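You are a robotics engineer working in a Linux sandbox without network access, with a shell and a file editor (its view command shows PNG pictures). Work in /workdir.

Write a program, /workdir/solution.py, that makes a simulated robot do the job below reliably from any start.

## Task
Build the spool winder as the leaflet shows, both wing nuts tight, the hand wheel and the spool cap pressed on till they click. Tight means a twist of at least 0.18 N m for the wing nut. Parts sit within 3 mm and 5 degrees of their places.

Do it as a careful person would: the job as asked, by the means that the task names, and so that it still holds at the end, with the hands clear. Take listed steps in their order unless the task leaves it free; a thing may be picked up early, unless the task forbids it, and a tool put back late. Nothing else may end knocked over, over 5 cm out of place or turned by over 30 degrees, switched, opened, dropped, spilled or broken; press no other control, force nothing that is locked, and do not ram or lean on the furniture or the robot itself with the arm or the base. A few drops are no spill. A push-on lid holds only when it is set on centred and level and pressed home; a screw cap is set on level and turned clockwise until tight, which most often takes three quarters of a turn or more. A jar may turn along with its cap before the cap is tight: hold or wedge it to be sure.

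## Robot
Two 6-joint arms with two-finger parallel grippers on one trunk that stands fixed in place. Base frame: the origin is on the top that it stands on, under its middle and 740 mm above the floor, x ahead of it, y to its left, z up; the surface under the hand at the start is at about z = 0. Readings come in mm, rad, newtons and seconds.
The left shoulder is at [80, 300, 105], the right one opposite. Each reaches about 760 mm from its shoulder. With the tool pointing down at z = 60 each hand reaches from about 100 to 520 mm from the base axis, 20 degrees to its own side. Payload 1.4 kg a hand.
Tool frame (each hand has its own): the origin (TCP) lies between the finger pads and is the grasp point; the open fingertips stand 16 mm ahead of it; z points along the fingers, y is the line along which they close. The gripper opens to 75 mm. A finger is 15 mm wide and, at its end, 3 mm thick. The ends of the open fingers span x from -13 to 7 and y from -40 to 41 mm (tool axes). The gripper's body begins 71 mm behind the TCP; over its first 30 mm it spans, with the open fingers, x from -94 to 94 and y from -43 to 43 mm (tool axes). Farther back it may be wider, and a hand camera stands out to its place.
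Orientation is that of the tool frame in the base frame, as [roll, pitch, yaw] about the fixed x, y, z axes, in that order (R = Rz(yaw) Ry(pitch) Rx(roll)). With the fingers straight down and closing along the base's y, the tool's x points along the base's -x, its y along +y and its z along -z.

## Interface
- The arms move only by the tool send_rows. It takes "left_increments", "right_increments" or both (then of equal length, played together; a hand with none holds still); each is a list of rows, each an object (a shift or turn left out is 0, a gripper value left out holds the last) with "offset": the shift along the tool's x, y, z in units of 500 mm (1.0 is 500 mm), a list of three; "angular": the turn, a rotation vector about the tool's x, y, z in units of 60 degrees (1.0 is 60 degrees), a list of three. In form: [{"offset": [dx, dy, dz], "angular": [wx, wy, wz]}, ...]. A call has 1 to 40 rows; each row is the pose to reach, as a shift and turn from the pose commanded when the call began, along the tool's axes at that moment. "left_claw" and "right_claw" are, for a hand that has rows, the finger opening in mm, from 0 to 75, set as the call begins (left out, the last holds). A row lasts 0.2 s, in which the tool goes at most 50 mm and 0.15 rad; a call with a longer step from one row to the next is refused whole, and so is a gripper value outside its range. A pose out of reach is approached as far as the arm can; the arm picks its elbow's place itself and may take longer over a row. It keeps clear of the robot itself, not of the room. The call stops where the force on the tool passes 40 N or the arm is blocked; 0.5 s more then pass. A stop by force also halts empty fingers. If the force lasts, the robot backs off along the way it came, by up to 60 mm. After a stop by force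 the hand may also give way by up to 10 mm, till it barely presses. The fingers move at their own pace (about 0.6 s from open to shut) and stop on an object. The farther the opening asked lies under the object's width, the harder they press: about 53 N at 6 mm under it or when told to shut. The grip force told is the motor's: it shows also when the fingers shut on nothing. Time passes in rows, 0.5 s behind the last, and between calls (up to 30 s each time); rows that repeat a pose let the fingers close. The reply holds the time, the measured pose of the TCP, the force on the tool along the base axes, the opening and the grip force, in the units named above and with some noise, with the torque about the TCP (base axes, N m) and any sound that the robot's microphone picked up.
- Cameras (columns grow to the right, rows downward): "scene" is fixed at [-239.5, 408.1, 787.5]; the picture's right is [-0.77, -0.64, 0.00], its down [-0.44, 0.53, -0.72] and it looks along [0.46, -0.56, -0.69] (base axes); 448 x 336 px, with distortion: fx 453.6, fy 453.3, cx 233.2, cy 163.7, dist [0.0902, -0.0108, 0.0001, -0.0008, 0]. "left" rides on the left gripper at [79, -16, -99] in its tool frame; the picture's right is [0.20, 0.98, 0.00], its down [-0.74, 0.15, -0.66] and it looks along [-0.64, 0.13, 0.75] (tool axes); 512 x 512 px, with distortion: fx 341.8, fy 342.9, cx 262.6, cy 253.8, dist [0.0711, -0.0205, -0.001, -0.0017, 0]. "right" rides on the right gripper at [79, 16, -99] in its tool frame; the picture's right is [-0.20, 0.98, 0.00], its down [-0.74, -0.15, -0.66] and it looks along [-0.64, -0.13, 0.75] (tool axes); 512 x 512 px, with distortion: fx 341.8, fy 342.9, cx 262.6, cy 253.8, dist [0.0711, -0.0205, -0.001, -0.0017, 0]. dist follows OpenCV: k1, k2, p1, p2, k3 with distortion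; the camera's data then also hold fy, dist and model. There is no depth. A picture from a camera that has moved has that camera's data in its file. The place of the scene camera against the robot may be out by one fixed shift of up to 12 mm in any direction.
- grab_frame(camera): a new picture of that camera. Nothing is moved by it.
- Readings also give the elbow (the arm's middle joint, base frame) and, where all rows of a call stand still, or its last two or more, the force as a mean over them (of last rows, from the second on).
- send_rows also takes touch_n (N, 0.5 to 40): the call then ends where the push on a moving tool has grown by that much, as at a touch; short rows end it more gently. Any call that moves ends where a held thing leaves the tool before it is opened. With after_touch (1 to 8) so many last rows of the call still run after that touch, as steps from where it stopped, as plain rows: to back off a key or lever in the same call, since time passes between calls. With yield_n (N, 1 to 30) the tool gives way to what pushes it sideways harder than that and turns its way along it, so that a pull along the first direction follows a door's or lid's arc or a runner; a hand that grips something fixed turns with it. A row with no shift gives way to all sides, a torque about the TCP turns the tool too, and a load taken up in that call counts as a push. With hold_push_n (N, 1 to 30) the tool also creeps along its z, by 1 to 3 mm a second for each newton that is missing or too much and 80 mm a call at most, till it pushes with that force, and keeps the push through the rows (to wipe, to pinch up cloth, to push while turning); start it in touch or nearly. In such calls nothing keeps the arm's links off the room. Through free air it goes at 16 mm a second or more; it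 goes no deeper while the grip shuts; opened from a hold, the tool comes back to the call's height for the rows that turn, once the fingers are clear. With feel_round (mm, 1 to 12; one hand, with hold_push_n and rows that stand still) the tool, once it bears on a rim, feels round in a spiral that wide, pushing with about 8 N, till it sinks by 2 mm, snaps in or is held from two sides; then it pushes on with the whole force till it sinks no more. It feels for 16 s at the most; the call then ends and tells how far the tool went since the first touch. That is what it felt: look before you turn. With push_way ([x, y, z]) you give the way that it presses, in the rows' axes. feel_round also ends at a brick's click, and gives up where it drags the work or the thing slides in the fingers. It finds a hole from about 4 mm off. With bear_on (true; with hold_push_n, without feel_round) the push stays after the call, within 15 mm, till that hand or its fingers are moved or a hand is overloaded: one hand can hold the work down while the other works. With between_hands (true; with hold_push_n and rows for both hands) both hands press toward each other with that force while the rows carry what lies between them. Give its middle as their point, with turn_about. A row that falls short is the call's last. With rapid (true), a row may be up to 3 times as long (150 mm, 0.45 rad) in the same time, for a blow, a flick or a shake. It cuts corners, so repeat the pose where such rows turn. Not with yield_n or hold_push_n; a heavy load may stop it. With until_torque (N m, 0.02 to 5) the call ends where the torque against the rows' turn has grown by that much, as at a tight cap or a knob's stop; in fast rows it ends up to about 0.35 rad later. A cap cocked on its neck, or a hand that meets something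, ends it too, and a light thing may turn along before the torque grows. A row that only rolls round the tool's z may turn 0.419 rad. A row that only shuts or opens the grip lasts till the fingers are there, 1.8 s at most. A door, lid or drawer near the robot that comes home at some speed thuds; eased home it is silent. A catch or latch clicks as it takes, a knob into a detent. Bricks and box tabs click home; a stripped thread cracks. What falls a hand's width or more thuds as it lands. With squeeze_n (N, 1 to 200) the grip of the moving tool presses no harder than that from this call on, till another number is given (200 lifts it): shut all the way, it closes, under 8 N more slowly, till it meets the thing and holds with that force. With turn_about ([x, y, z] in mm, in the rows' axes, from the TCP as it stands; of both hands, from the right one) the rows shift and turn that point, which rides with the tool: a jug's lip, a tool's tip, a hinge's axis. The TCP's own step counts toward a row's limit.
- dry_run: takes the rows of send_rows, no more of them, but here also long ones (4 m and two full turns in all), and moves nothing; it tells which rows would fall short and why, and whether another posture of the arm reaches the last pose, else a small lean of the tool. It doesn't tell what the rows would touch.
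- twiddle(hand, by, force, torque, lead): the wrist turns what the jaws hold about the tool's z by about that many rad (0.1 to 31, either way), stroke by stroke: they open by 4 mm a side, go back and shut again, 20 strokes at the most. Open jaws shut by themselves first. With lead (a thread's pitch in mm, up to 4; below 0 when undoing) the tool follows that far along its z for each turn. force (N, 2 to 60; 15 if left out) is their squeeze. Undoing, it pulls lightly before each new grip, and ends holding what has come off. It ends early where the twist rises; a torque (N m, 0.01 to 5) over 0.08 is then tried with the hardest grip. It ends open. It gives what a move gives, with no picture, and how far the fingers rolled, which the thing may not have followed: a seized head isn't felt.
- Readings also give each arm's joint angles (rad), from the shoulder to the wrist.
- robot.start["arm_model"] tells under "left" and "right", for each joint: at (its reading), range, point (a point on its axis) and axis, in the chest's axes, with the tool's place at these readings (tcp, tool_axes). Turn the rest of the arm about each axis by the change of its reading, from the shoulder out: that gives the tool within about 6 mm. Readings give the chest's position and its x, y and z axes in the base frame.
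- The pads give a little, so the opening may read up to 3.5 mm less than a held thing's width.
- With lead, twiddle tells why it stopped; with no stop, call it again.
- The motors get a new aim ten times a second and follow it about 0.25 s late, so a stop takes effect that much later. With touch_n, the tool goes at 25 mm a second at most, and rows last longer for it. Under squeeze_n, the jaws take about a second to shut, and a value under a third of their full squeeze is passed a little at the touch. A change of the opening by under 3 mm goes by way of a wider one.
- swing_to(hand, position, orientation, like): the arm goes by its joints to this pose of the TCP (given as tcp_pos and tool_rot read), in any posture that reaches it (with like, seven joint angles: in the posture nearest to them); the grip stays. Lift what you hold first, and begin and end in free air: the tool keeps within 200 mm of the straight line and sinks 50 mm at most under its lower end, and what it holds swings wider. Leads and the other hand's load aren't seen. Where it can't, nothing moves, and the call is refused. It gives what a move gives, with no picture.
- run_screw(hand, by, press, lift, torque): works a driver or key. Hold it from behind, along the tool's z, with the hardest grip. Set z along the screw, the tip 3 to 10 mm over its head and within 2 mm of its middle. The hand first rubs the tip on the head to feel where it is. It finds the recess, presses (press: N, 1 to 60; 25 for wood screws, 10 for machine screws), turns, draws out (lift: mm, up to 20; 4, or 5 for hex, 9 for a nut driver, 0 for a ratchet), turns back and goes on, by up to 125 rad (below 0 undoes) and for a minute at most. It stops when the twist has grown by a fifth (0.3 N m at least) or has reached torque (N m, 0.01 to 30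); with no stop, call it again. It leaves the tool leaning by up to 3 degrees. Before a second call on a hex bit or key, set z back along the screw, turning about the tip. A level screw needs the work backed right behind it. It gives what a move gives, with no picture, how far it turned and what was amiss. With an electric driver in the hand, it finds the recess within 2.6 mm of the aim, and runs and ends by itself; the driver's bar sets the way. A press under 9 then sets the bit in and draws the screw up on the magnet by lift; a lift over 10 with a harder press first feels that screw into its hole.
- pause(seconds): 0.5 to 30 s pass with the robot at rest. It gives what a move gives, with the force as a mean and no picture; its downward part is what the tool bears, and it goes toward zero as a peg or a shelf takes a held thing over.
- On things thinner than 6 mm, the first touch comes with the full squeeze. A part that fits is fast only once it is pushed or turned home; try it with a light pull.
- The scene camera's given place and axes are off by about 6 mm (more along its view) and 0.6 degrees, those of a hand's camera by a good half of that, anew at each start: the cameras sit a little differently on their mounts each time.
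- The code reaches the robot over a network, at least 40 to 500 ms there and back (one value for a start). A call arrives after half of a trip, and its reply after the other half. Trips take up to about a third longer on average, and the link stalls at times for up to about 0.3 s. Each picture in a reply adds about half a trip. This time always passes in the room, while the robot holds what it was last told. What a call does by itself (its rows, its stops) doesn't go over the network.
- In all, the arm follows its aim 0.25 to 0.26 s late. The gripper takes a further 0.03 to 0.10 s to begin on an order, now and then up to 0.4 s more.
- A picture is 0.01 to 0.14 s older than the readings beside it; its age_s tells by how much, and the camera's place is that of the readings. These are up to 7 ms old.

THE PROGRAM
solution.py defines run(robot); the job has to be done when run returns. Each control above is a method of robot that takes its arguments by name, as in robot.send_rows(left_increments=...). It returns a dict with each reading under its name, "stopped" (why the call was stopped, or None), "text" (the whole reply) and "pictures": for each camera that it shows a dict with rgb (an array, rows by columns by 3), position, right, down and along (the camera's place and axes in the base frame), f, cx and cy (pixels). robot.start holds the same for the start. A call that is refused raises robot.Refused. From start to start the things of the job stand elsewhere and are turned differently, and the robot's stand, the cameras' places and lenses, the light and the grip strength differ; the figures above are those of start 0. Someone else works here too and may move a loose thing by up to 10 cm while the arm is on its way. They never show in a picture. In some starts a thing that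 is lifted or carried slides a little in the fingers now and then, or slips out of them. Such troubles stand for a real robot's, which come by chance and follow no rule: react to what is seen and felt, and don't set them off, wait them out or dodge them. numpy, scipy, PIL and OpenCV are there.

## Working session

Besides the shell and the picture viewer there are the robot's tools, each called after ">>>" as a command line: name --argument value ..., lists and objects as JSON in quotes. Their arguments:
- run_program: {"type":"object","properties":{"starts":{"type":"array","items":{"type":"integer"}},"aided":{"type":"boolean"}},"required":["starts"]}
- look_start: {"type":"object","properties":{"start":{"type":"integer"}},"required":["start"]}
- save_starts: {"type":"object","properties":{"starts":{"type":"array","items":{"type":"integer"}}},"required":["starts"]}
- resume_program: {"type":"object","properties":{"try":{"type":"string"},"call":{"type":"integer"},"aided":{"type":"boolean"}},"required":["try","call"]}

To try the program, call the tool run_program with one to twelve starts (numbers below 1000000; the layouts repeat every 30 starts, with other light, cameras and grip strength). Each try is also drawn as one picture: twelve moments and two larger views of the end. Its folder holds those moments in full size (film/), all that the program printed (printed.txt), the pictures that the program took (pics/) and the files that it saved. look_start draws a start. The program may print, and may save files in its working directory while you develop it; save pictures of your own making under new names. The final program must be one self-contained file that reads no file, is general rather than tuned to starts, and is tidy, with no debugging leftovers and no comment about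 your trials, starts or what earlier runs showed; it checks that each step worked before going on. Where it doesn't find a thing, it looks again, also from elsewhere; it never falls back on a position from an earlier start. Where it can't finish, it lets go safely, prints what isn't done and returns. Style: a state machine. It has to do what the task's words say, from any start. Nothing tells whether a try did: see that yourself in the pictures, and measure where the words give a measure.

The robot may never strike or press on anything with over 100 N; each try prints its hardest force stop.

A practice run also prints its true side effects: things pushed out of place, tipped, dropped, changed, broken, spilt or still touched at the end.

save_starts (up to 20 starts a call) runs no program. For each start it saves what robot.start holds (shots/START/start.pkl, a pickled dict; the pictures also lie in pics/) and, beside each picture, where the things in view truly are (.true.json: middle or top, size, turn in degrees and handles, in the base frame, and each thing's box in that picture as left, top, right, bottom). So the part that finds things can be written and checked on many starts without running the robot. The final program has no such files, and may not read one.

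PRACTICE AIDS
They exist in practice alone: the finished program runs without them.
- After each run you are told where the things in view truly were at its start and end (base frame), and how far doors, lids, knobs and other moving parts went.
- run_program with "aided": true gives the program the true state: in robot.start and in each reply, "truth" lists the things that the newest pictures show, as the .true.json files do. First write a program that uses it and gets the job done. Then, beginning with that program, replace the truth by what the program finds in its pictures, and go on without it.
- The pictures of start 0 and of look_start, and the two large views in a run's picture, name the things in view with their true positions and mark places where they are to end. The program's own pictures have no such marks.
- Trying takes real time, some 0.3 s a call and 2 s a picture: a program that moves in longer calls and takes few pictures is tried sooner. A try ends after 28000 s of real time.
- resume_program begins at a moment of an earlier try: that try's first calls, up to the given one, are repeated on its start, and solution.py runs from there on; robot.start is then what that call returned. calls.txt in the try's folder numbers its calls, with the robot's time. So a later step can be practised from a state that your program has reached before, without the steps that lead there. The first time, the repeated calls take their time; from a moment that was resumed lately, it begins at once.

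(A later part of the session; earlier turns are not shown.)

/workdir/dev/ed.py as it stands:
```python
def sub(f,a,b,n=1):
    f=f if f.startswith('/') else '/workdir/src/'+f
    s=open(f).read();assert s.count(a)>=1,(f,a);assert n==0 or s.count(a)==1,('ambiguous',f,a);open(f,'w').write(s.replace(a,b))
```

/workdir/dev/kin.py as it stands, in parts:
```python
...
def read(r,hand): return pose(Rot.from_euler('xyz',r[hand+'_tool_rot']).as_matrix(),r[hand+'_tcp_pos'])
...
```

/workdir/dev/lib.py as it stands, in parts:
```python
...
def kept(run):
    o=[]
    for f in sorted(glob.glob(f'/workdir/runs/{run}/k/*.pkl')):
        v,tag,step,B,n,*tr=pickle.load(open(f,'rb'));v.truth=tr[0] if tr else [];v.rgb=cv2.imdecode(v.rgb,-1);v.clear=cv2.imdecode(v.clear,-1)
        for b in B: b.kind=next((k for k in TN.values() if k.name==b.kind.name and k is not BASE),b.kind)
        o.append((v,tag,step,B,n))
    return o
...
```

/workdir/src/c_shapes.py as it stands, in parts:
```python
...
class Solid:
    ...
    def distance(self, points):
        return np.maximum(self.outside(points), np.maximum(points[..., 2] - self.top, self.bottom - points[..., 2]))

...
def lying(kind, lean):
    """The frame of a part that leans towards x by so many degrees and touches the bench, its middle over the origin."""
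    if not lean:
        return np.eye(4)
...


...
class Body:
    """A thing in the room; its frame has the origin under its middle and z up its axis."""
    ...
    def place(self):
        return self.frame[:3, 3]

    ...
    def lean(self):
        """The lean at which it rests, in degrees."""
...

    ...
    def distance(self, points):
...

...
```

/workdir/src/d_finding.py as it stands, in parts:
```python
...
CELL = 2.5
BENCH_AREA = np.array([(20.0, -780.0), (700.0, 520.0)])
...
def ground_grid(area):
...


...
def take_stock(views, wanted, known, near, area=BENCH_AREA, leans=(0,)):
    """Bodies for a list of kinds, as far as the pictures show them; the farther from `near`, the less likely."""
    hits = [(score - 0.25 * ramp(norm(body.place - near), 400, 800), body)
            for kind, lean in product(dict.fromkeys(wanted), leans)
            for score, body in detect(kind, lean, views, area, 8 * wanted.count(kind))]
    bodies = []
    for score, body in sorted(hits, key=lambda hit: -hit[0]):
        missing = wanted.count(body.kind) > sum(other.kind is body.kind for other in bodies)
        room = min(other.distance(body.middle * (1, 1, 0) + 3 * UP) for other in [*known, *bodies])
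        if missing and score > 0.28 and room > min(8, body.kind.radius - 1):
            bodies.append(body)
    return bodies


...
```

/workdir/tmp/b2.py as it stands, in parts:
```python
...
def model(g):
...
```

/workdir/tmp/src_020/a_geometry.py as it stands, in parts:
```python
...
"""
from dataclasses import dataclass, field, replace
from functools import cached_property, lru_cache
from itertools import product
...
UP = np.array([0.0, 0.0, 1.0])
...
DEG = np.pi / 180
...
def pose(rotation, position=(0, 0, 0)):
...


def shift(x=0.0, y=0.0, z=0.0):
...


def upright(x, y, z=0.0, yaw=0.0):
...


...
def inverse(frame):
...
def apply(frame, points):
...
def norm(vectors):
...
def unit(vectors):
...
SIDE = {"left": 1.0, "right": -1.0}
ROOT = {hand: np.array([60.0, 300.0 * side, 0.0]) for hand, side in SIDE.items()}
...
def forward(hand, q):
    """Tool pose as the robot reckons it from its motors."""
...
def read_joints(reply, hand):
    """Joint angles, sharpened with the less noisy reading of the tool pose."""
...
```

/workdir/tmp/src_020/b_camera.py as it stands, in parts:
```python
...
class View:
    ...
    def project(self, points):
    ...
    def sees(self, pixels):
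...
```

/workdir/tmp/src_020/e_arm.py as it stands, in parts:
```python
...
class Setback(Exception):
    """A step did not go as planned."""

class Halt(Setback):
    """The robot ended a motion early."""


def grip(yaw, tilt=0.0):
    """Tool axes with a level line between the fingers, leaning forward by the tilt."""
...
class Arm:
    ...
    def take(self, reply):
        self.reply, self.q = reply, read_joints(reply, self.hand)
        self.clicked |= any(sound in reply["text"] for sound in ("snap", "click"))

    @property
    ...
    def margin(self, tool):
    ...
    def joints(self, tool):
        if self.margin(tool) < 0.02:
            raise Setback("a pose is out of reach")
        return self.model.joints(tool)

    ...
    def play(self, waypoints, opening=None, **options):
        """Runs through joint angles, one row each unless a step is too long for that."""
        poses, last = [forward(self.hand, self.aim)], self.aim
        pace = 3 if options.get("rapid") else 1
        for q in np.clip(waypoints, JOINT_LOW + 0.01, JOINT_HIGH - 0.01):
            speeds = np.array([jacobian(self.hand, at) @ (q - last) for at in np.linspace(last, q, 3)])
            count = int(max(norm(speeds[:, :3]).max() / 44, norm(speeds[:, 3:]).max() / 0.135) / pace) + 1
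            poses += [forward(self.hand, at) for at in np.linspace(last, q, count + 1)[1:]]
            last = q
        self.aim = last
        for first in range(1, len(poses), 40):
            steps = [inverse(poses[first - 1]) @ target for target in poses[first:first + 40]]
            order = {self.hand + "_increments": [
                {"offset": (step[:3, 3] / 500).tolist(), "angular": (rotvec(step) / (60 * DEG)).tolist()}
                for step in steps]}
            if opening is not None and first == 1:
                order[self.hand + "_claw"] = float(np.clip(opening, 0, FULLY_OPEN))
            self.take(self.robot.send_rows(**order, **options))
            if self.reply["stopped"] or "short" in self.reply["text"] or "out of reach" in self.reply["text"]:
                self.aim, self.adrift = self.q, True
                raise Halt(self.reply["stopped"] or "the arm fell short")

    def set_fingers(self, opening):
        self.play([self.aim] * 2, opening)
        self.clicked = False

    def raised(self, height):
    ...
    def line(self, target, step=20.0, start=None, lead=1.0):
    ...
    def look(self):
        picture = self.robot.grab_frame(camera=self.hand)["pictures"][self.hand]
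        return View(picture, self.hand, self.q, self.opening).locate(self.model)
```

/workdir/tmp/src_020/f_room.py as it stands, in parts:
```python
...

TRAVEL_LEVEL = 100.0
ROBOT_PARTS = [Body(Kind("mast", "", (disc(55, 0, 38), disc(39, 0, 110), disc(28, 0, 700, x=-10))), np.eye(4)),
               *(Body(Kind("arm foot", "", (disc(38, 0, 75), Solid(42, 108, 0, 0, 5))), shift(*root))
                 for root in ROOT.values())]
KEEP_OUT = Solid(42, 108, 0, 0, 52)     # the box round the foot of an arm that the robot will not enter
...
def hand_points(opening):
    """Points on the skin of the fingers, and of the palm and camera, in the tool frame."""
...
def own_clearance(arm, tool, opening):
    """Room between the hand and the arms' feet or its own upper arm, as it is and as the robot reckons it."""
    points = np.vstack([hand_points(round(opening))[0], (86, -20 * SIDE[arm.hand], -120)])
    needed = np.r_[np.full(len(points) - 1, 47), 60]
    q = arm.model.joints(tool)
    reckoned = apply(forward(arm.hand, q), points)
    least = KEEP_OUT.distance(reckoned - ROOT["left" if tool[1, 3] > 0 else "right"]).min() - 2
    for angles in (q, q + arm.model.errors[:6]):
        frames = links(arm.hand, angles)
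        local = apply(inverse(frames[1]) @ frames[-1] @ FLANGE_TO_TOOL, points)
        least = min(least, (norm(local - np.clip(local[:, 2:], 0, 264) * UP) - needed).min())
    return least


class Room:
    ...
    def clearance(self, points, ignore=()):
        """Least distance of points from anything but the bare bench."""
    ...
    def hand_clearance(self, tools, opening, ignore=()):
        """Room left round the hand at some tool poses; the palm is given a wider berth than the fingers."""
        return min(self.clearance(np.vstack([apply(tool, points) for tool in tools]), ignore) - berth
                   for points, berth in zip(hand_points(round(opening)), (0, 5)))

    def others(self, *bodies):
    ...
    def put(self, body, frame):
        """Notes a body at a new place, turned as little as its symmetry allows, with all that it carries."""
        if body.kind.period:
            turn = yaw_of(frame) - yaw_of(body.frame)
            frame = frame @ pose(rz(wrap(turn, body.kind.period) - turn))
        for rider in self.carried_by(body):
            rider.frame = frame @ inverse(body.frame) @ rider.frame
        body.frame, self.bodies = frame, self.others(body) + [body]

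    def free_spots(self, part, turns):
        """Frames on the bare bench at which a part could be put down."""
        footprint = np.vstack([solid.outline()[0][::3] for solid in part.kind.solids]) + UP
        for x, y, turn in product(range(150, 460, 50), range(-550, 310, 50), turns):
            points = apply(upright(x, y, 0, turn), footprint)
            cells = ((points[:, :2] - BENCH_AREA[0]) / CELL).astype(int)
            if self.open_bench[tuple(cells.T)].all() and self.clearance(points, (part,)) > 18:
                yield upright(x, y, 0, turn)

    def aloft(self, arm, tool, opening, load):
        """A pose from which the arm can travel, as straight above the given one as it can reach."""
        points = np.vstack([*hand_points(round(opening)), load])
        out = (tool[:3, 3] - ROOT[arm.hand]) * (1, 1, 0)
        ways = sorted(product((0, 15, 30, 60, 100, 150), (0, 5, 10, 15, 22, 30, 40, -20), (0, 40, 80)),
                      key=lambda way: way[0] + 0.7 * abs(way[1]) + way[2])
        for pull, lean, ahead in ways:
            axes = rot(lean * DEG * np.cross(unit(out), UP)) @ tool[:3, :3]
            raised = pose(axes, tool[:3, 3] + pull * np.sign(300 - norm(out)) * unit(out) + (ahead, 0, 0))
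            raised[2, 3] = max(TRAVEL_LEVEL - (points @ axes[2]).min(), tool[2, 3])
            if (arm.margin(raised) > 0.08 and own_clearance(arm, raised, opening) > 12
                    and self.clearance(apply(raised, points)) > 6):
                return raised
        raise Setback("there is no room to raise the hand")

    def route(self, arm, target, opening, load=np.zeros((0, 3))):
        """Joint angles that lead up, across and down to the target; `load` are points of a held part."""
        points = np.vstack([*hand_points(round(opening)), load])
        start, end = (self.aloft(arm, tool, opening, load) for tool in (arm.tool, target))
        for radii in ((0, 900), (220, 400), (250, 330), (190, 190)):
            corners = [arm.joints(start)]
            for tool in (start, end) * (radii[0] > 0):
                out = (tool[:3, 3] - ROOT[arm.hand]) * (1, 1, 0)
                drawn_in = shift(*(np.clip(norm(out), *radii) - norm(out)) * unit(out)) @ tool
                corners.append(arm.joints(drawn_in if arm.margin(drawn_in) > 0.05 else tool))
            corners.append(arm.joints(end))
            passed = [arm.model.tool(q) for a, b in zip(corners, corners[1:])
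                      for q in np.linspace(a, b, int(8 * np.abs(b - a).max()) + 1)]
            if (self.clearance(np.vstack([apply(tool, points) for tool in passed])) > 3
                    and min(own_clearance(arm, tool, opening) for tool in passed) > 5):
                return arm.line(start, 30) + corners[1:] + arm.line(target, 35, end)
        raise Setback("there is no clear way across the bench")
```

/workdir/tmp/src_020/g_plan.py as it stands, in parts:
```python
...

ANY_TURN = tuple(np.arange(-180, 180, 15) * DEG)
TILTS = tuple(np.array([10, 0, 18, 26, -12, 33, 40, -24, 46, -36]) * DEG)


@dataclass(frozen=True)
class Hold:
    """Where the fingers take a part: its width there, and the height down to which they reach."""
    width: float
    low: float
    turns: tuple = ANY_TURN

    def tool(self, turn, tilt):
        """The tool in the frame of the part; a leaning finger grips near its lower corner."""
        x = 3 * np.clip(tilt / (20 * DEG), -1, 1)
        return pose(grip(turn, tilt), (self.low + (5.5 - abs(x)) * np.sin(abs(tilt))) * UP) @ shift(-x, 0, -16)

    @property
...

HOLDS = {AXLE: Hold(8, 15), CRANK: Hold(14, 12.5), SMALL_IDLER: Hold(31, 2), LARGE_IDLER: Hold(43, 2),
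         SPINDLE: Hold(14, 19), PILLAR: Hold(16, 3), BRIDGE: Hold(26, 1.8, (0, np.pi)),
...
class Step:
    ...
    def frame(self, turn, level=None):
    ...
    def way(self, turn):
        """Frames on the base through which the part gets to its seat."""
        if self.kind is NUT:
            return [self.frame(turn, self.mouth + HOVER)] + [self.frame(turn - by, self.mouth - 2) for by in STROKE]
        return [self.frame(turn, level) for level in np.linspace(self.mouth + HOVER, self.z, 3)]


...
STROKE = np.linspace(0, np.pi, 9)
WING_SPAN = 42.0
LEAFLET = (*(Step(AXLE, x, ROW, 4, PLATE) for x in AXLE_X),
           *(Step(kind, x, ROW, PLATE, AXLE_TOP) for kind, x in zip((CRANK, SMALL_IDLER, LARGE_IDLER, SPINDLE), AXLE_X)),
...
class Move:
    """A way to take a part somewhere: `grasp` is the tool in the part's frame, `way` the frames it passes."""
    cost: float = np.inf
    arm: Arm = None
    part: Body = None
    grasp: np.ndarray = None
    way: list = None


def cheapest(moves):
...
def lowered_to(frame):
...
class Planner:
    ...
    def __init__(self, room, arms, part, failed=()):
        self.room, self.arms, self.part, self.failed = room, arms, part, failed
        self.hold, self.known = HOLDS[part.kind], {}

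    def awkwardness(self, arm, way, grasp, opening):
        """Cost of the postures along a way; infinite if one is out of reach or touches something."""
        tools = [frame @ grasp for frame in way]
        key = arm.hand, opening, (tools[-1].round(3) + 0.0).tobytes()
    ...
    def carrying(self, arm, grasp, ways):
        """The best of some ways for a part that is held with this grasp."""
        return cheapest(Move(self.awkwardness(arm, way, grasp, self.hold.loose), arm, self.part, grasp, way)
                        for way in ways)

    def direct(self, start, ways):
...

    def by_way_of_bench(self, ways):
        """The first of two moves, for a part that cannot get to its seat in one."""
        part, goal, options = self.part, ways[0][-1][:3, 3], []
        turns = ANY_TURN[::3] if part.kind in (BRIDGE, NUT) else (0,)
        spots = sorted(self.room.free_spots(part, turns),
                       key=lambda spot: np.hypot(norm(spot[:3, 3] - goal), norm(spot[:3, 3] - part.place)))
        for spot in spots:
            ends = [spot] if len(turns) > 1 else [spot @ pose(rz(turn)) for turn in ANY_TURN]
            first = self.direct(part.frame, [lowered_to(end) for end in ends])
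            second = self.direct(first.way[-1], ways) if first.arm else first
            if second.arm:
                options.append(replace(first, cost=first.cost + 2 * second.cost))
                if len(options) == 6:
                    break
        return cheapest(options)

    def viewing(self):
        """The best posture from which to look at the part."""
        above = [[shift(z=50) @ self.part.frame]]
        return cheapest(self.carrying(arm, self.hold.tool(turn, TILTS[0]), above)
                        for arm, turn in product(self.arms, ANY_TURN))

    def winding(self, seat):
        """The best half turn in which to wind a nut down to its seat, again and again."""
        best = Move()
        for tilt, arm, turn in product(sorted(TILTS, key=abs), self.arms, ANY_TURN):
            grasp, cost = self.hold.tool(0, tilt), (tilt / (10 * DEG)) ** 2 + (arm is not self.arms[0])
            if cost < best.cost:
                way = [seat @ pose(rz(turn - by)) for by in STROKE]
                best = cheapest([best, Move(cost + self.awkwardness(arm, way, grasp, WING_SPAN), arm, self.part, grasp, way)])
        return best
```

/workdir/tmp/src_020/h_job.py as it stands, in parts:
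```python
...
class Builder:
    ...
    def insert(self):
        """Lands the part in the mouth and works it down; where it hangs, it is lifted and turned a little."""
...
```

```bash
cd /workdir; cat > tmp/e.py <<'EOF'
import sys;sys.path.insert(0,'dev')
from ed import sub
sub('a_geometry.py','from dataclasses import dataclass, field, replace\n','from contextlib import suppress\nfrom dataclasses import dataclass, replace\n')
sub('d_finding.py','score > 0.28 and room','score > 0.3 and room')
f='e_arm.py'
sub(f,'''class Halt(Setback):
    """The robot ended a motion early."""
''','''class NoWay(Setback):
    """A motion could not be planned, and nothing has moved."""
''')
sub(f,'raise Halt(','raise Setback(')
sub(f,'''        self.reply, self.q = reply, read_joints(reply, self.hand)
        self.clicked |= any(sound in reply["text"] for sound in ("snap", "click"))
''','''        self.reply, self.q = self.listen(reply), read_joints(reply, self.hand)

    def listen(self, reply):
        self.clicked |= any(sound in reply["text"] for sound in ("snap", "click"))
        return reply
''')
sub(f,'''        if self.margin(tool) < 0.02:
            raise Setback("a pose is out of reach")''','''        if self.margin(tool) < -0.05:
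            raise NoWay("a pose is out of reach")''')
sub(f,'self.robot.grab_frame(camera=self.hand)["pictures"]','self.listen(self.robot.grab_frame(camera=self.hand))["pictures"]')
sub(f,'''        self.play([self.aim] * 2, opening)
        self.clicked = False
''','''        self.play([self.aim] * 2, opening)
''')
f='f_room.py'
sub(f,'''    """Room between the hand and the arms' feet or its own upper arm, as it is and as the robot reckons it."""
    points = np.vstack([hand_points(round(opening))[0], (86, -20 * SIDE[arm.hand], -120)])
    needed = np.r_[np.full(len(points) - 1, 47), 60]
    q = arm.model.joints(tool)
    reckoned = apply(forward(arm.hand, q), points)
    least = KEEP_OUT.distance(reckoned - ROOT["left" if tool[1, 3] > 0 else "right"]).min() - 2
''','''    """Room between the hand and the two arms, both as it is and as the robot reckons it."""
    fingers, palm = hand_points(round(opening))
    points = np.vstack([fingers, palm, (86, -20 * SIDE[arm.hand], -120)])
    needed = np.repeat([47, 40, 60], [len(fingers), len(palm), 1])
    q = arm.model.joints(tool)
    reckoned = apply(forward(arm.hand, q), points)
    least = min(KEEP_OUT.distance(reckoned - ROOT["left" if tool[1, 3] > 0 else "right"]).min() - 2,
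                norm(reckoned[:, :2] - ROOT[arm.hand][:2] * (1, -1)).min() - 100)
''')
sub(f,'''        return min(self.clearance(np.vstack([apply(tool, points) for tool in tools]), ignore) - berth
                   for points, berth in zip(hand_points(round(opening)), (0, 5)))
''','''        fingers, palm = (np.vstack([apply(tool, points) for tool in tools]) for points in hand_points(round(opening)))
        return min(self.clearance(fingers, ignore), self.clearance(palm, ignore) - 5, palm[:, 2].min() - 3)
''')
sub(f,'''        if body.kind.period:
            turn''','''        if body.kind.period and not body.lean and frame[2, 2] > 0.9:
            turn''')
s=open('src/'+f).read();a=s.index('    def free_spots');b=s.index('    def aloft')
s=s[:a]+'''    def account_for(self, body):
        """Takes a body that has been recognised late out of the height map."""
        self.heights[body.distance(ground_grid(BENCH_AREA)) < 20] = 0

    def free_spots(self, part, lean):
        """For each place on the bare bench, the frames in which a part could be put down there at a lean."""
        grid = ground_grid(BENCH_AREA) + UP
        free = self.open_bench & (np.min([body.distance(grid) for body in self.others(part) + ROBOT_PARTS], 0) > 20)
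        for x, y in product(range(150, 460, 50), range(-550, 310, 50)):
            frames = [upright(x, y, 0, turn) @ lying(part.kind, lean) for turn in ANY_TURN]
            cells = [((apply(frame, part.kind.skin)[:, :2] - BENCH_AREA[0]) / CELL).astype(int) for frame in frames]
            frames = [frame for frame, under in zip(frames, cells) if free[tuple(under.T)].all()]
            if frames:
                yield frames

'''+s[b:]
a=s.index('        for radii in (')
s=s[:a]+'''        for radii, ahead in product(((0, 900), (220, 400), (250, 330), (190, 190)), (-np.inf, 200)):
            corners = [arm.joints(start)]
            for tool in (start, end):
                out = (tool[:3, 3] - ROOT[arm.hand]) * (1, 1, 0)
                aside = shift(*(np.clip(norm(out), *radii) - norm(out)) * unit(out)) @ tool
                aside[0, 3] = max(aside[0, 3], ahead)
                if norm(aside[:3, 3] - tool[:3, 3]) > 1 and arm.margin(aside) > 0.05:
                    corners.append(arm.joints(aside))
            corners.append(arm.joints(end))
            passed = [arm.model.tool(q) for a, b in zip(corners, corners[1:])
                      for q in np.linspace(a, b, int(8 * np.abs(b - a).max()) + 1)]
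            if (self.clearance(np.vstack([apply(tool, points) for tool in passed])) > 3
                    and min(own_clearance(arm, tool, opening) for tool in passed) > 5):
                return arm.line(start, 30) + corners[1:] + arm.line(target, 35, end)
        raise NoWay("there is no clear way across the bench")


'''
s=s.replace('raise Setback("there is no room to raise','raise NoWay("there is no room to raise').replace('TRAVEL_LEVEL = 100.0\n','TRAVEL_LEVEL = 100.0\nANY_TURN = tuple(np.arange(-180, 180, 15) * DEG)\n')
open('src/'+f,'w').write(s)

f='g_plan.py'
sub(f,'ANY_TURN = tuple(np.arange(-180, 180, 15) * DEG)\n','')
sub(f,'''HOLDS = {AXLE''','''@dataclass(frozen=True)
class LyingHold(Hold):
    """Takes a part that lies as in the frame `rest` across its axis, at the level `low` along that axis."""
    rest: np.ndarray = None

    def tool(self, turn, tilt):
        tip = pose(grip(turn, tilt), apply(self.rest, self.low * UP)) @ shift(z=4)
        tip[2, 3] = max(tip[2, 3], 0.5 + 5.5 * np.sin(abs(tilt)))
        return inverse(self.rest) @ tip @ shift(z=-16)


HOLDS = {AXLE''')
sub(f,'''    grasp: np.ndarray = None
    way: list = None
''','''    hold: Hold = None
    grasp: np.ndarray = None
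    way: list = None
''')
sub(f,'''        self.hold, self.known = HOLDS[part.kind], {}
''','''        self.hold, self.known = HOLDS[part.kind], {}
        if part.lean:
            fall = FALLS[part.kind]
            self.hold = LyingHold(fall.width, fall.level, (0, np.pi), lying(part.kind, part.lean))
''')
sub(f,'''        return cheapest(Move(self.awkwardness(arm, way, grasp, self.hold.loose), arm, self.part, grasp, way)
''','''        return cheapest(Move(self.awkwardness(arm, way, grasp, self.hold.loose), arm, self.part, self.hold, grasp, way)
''')
s=open('src/'+f).read();a=s.index('    def by_way_of_bench');b=s.index('    def viewing')
s=s[:a]+'''    def spots(self, lean, goal):
        """For each free place, the ways down to it; places between the part and its goal come first."""
        spots = sorted(self.room.free_spots(self.part, lean),
                       key=lambda frames: norm(norm(frames[0][:3, 3] - np.array([goal, self.part.place]))))
        return [[lowered_to(frame) for frame in frames] for frames in spots]

    def by_way_of_bench(self, ways):
        """The first of two moves, for a part that cannot go any of the ways in one."""
        options = []
        for spot in self.spots(self.part.lean, ways[0][-1][:3, 3]):
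            for ends in [spot] if self.hold.turns == ANY_TURN else [[way] for way in spot[::3]]:
                first = self.direct(self.part.frame, ends)
                second = self.direct(first.way[-1], ways) if first.arm else first
                if second.arm:
                    options.append(replace(first, cost=first.cost + 2 * second.cost))
            if len(options) >= 6:
                break
        return cheapest(options)

    def detour(self, ways):
        """A move to another place on the bench that helps the part on: one that rights it, or else shifts it."""
        if self.part.lean:
            ways = sum(self.spots(FALLS[self.part.kind].rests[self.part.lean], ways[0][-1][:3, 3])[:10], [])
            move = self.direct(self.part.frame, ways)
            if move.arm:
                return move
        return self.by_way_of_bench(ways)

'''+s[b:]
s=s.replace('''                best = cheapest([best, Move(cost + self.awkwardness(arm, way, grasp, WING_SPAN), arm, self.part, grasp, way)])
''','''                cost += self.awkwardness(arm, way, grasp, WING_SPAN)
                best = cheapest([best, Move(cost, arm, self.part, self.hold, grasp, way)])
''').replace('''[self.frame(turn - by, self.mouth - 2) for by in STROKE]''','''[self.frame(turn + BACK_TURN - by, self.mouth - 2)
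                                                             for by in STROKE]''').replace('WING_SPAN = 42.0\n','BACK_TURN = 25 * DEG    # of the first stroke, kept in hand to get a nut off its stud again\nWING_SPAN = 42.0\n')
open('src/'+f,'w').write(s)
EOF
python3 tmp/e.py; grep -n "on seat\|VERIFY" runs/020*/out.txt | grep VERIFY | awk '{k=$5" "$6; s=$NF; if(!(k in m)||s<m[k])m[k]=s} END{}' ; python3 tmp/st.py "020*" "019*" "018*" | sed 's/seen score.*ver level/ver level/'
```

```text
axle         ver level -0.35 0.18 | ver share 0.55 0.58 0.58
crank gear   ver level -0.64 0.23 | ver share 0.62 0.68 0.70
small idler  ver level -0.51 -0.20 | ver share 0.74 0.74 0.76
large idler  ver level -0.61 0.04 | ver share 0.70 0.71 0.72
spindle gear ver level -0.24 0.17 | ver share 0.87 0.88 0.93
pillar       ver level -0.99 0.13 | ver share 0.61 0.65 0.66
bridge       ver level -0.30 0.23 | ver share 0.74 0.80 0.80
wing nut     ver level -0.52 1.08 | ver share 0.60 0.65 0.66
collar       ver level -0.60 0.65 | ver share 0.55 0.64 0.64
hand wheel   ver level 0.23 0.39 | ver share 0.83 0.83 0.89
spool        ver level -1.17 1.36 | ver share 0.42 0.59 0.63
spool cap    ver level 0.37 0.77 | ver share 0.62 0.83 0.83
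guide post   ver level -0.56 0.08 | ver share 0.81 0.83 0.87
guide roller ver level -0.19 0.16 | ver share 0.73 0.80
```

```bash
cd /workdir; cat > tmp/d5.py <<'EOF'
import sys; sys.path.insert(0,'dev')
from lib import *
P,A=[],[]
for d in sorted(glob.glob('runs/020_*')):
    for v,tag,step,B,n in kept(d[5:])[:40]:
        if tag=='approach' and B[0].kind is HOLDER:
            h=B[0];ax=[Body(AXLE,h.frame@shift(x,0,4)) for x in HOLDER_X]
            T=[t for t in v.truth if t['name']=='steel axle']
            pres=[any(norm(a.place[:2]-t['centre'][:2])<5 for t in T) for a in ax]
            near=min(ax,key=lambda a:norm(a.place[:2]-v.tool[:2,3]))
            for a,p in zip(ax,pres):
                if v.sees(v.project(apply(a.frame,AXLE.skin))).all() and (a is near or not p):
                    (P if p else A).append(fit(v,a,(0.5,0.5,0.3,0.02,0.02,0),[h]+[o for o,q in zip(ax,pres) if q and o is not a])[1])
print(np.sort(P));print(np.sort(A))
EOF
python3 tmp/d5.py; grep -h "in hand" runs/0{18,19,20}*/out.txt | python3 -c "
import sys,re,numpy as np
R=[]
for l in sys.stdin:
    n=[float(x) for x in re.findall(r'-?\d+\.?\d*(?:e-?\d+)?',l)]
    if np.abs(n[2:5]).max()>2.2 or np.abs(n[5:8]).max()>1.2: print(l.rstrip())
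"
```

```text
[0.54 0.54 0.54 0.55 0.55 0.57 0.57 0.57 0.57 0.58 0.58 0.58 0.59 0.59 0.59 0.6  0.61 0.62 0.62 0.62 0.62 0.62 0.63 0.63 0.64 0.64 0.64 0.66 0.66 0.66 0.66 0.67 0.67 0.67 0.67 0.67 0.68
 0.68 0.68 0.69 0.7  0.7  0.7  0.72 0.76 0.77 0.78]
[0.09 0.1  0.1  0.11 0.12 0.13 0.13 0.13 0.15 0.15 0.15 0.16 0.16 0.16 0.16 0.16 0.17 0.17 0.17 0.18 0.18 0.18 0.18 0.18 0.19 0.2  0.21 0.21 0.22 0.22 0.22 0.22 0.23 0.23 0.24 0.24 0.24
 0.24 0.25 0.25 0.26 0.26 0.28 0.33]grep: runs/018*/out.txt: No such file or directory
```

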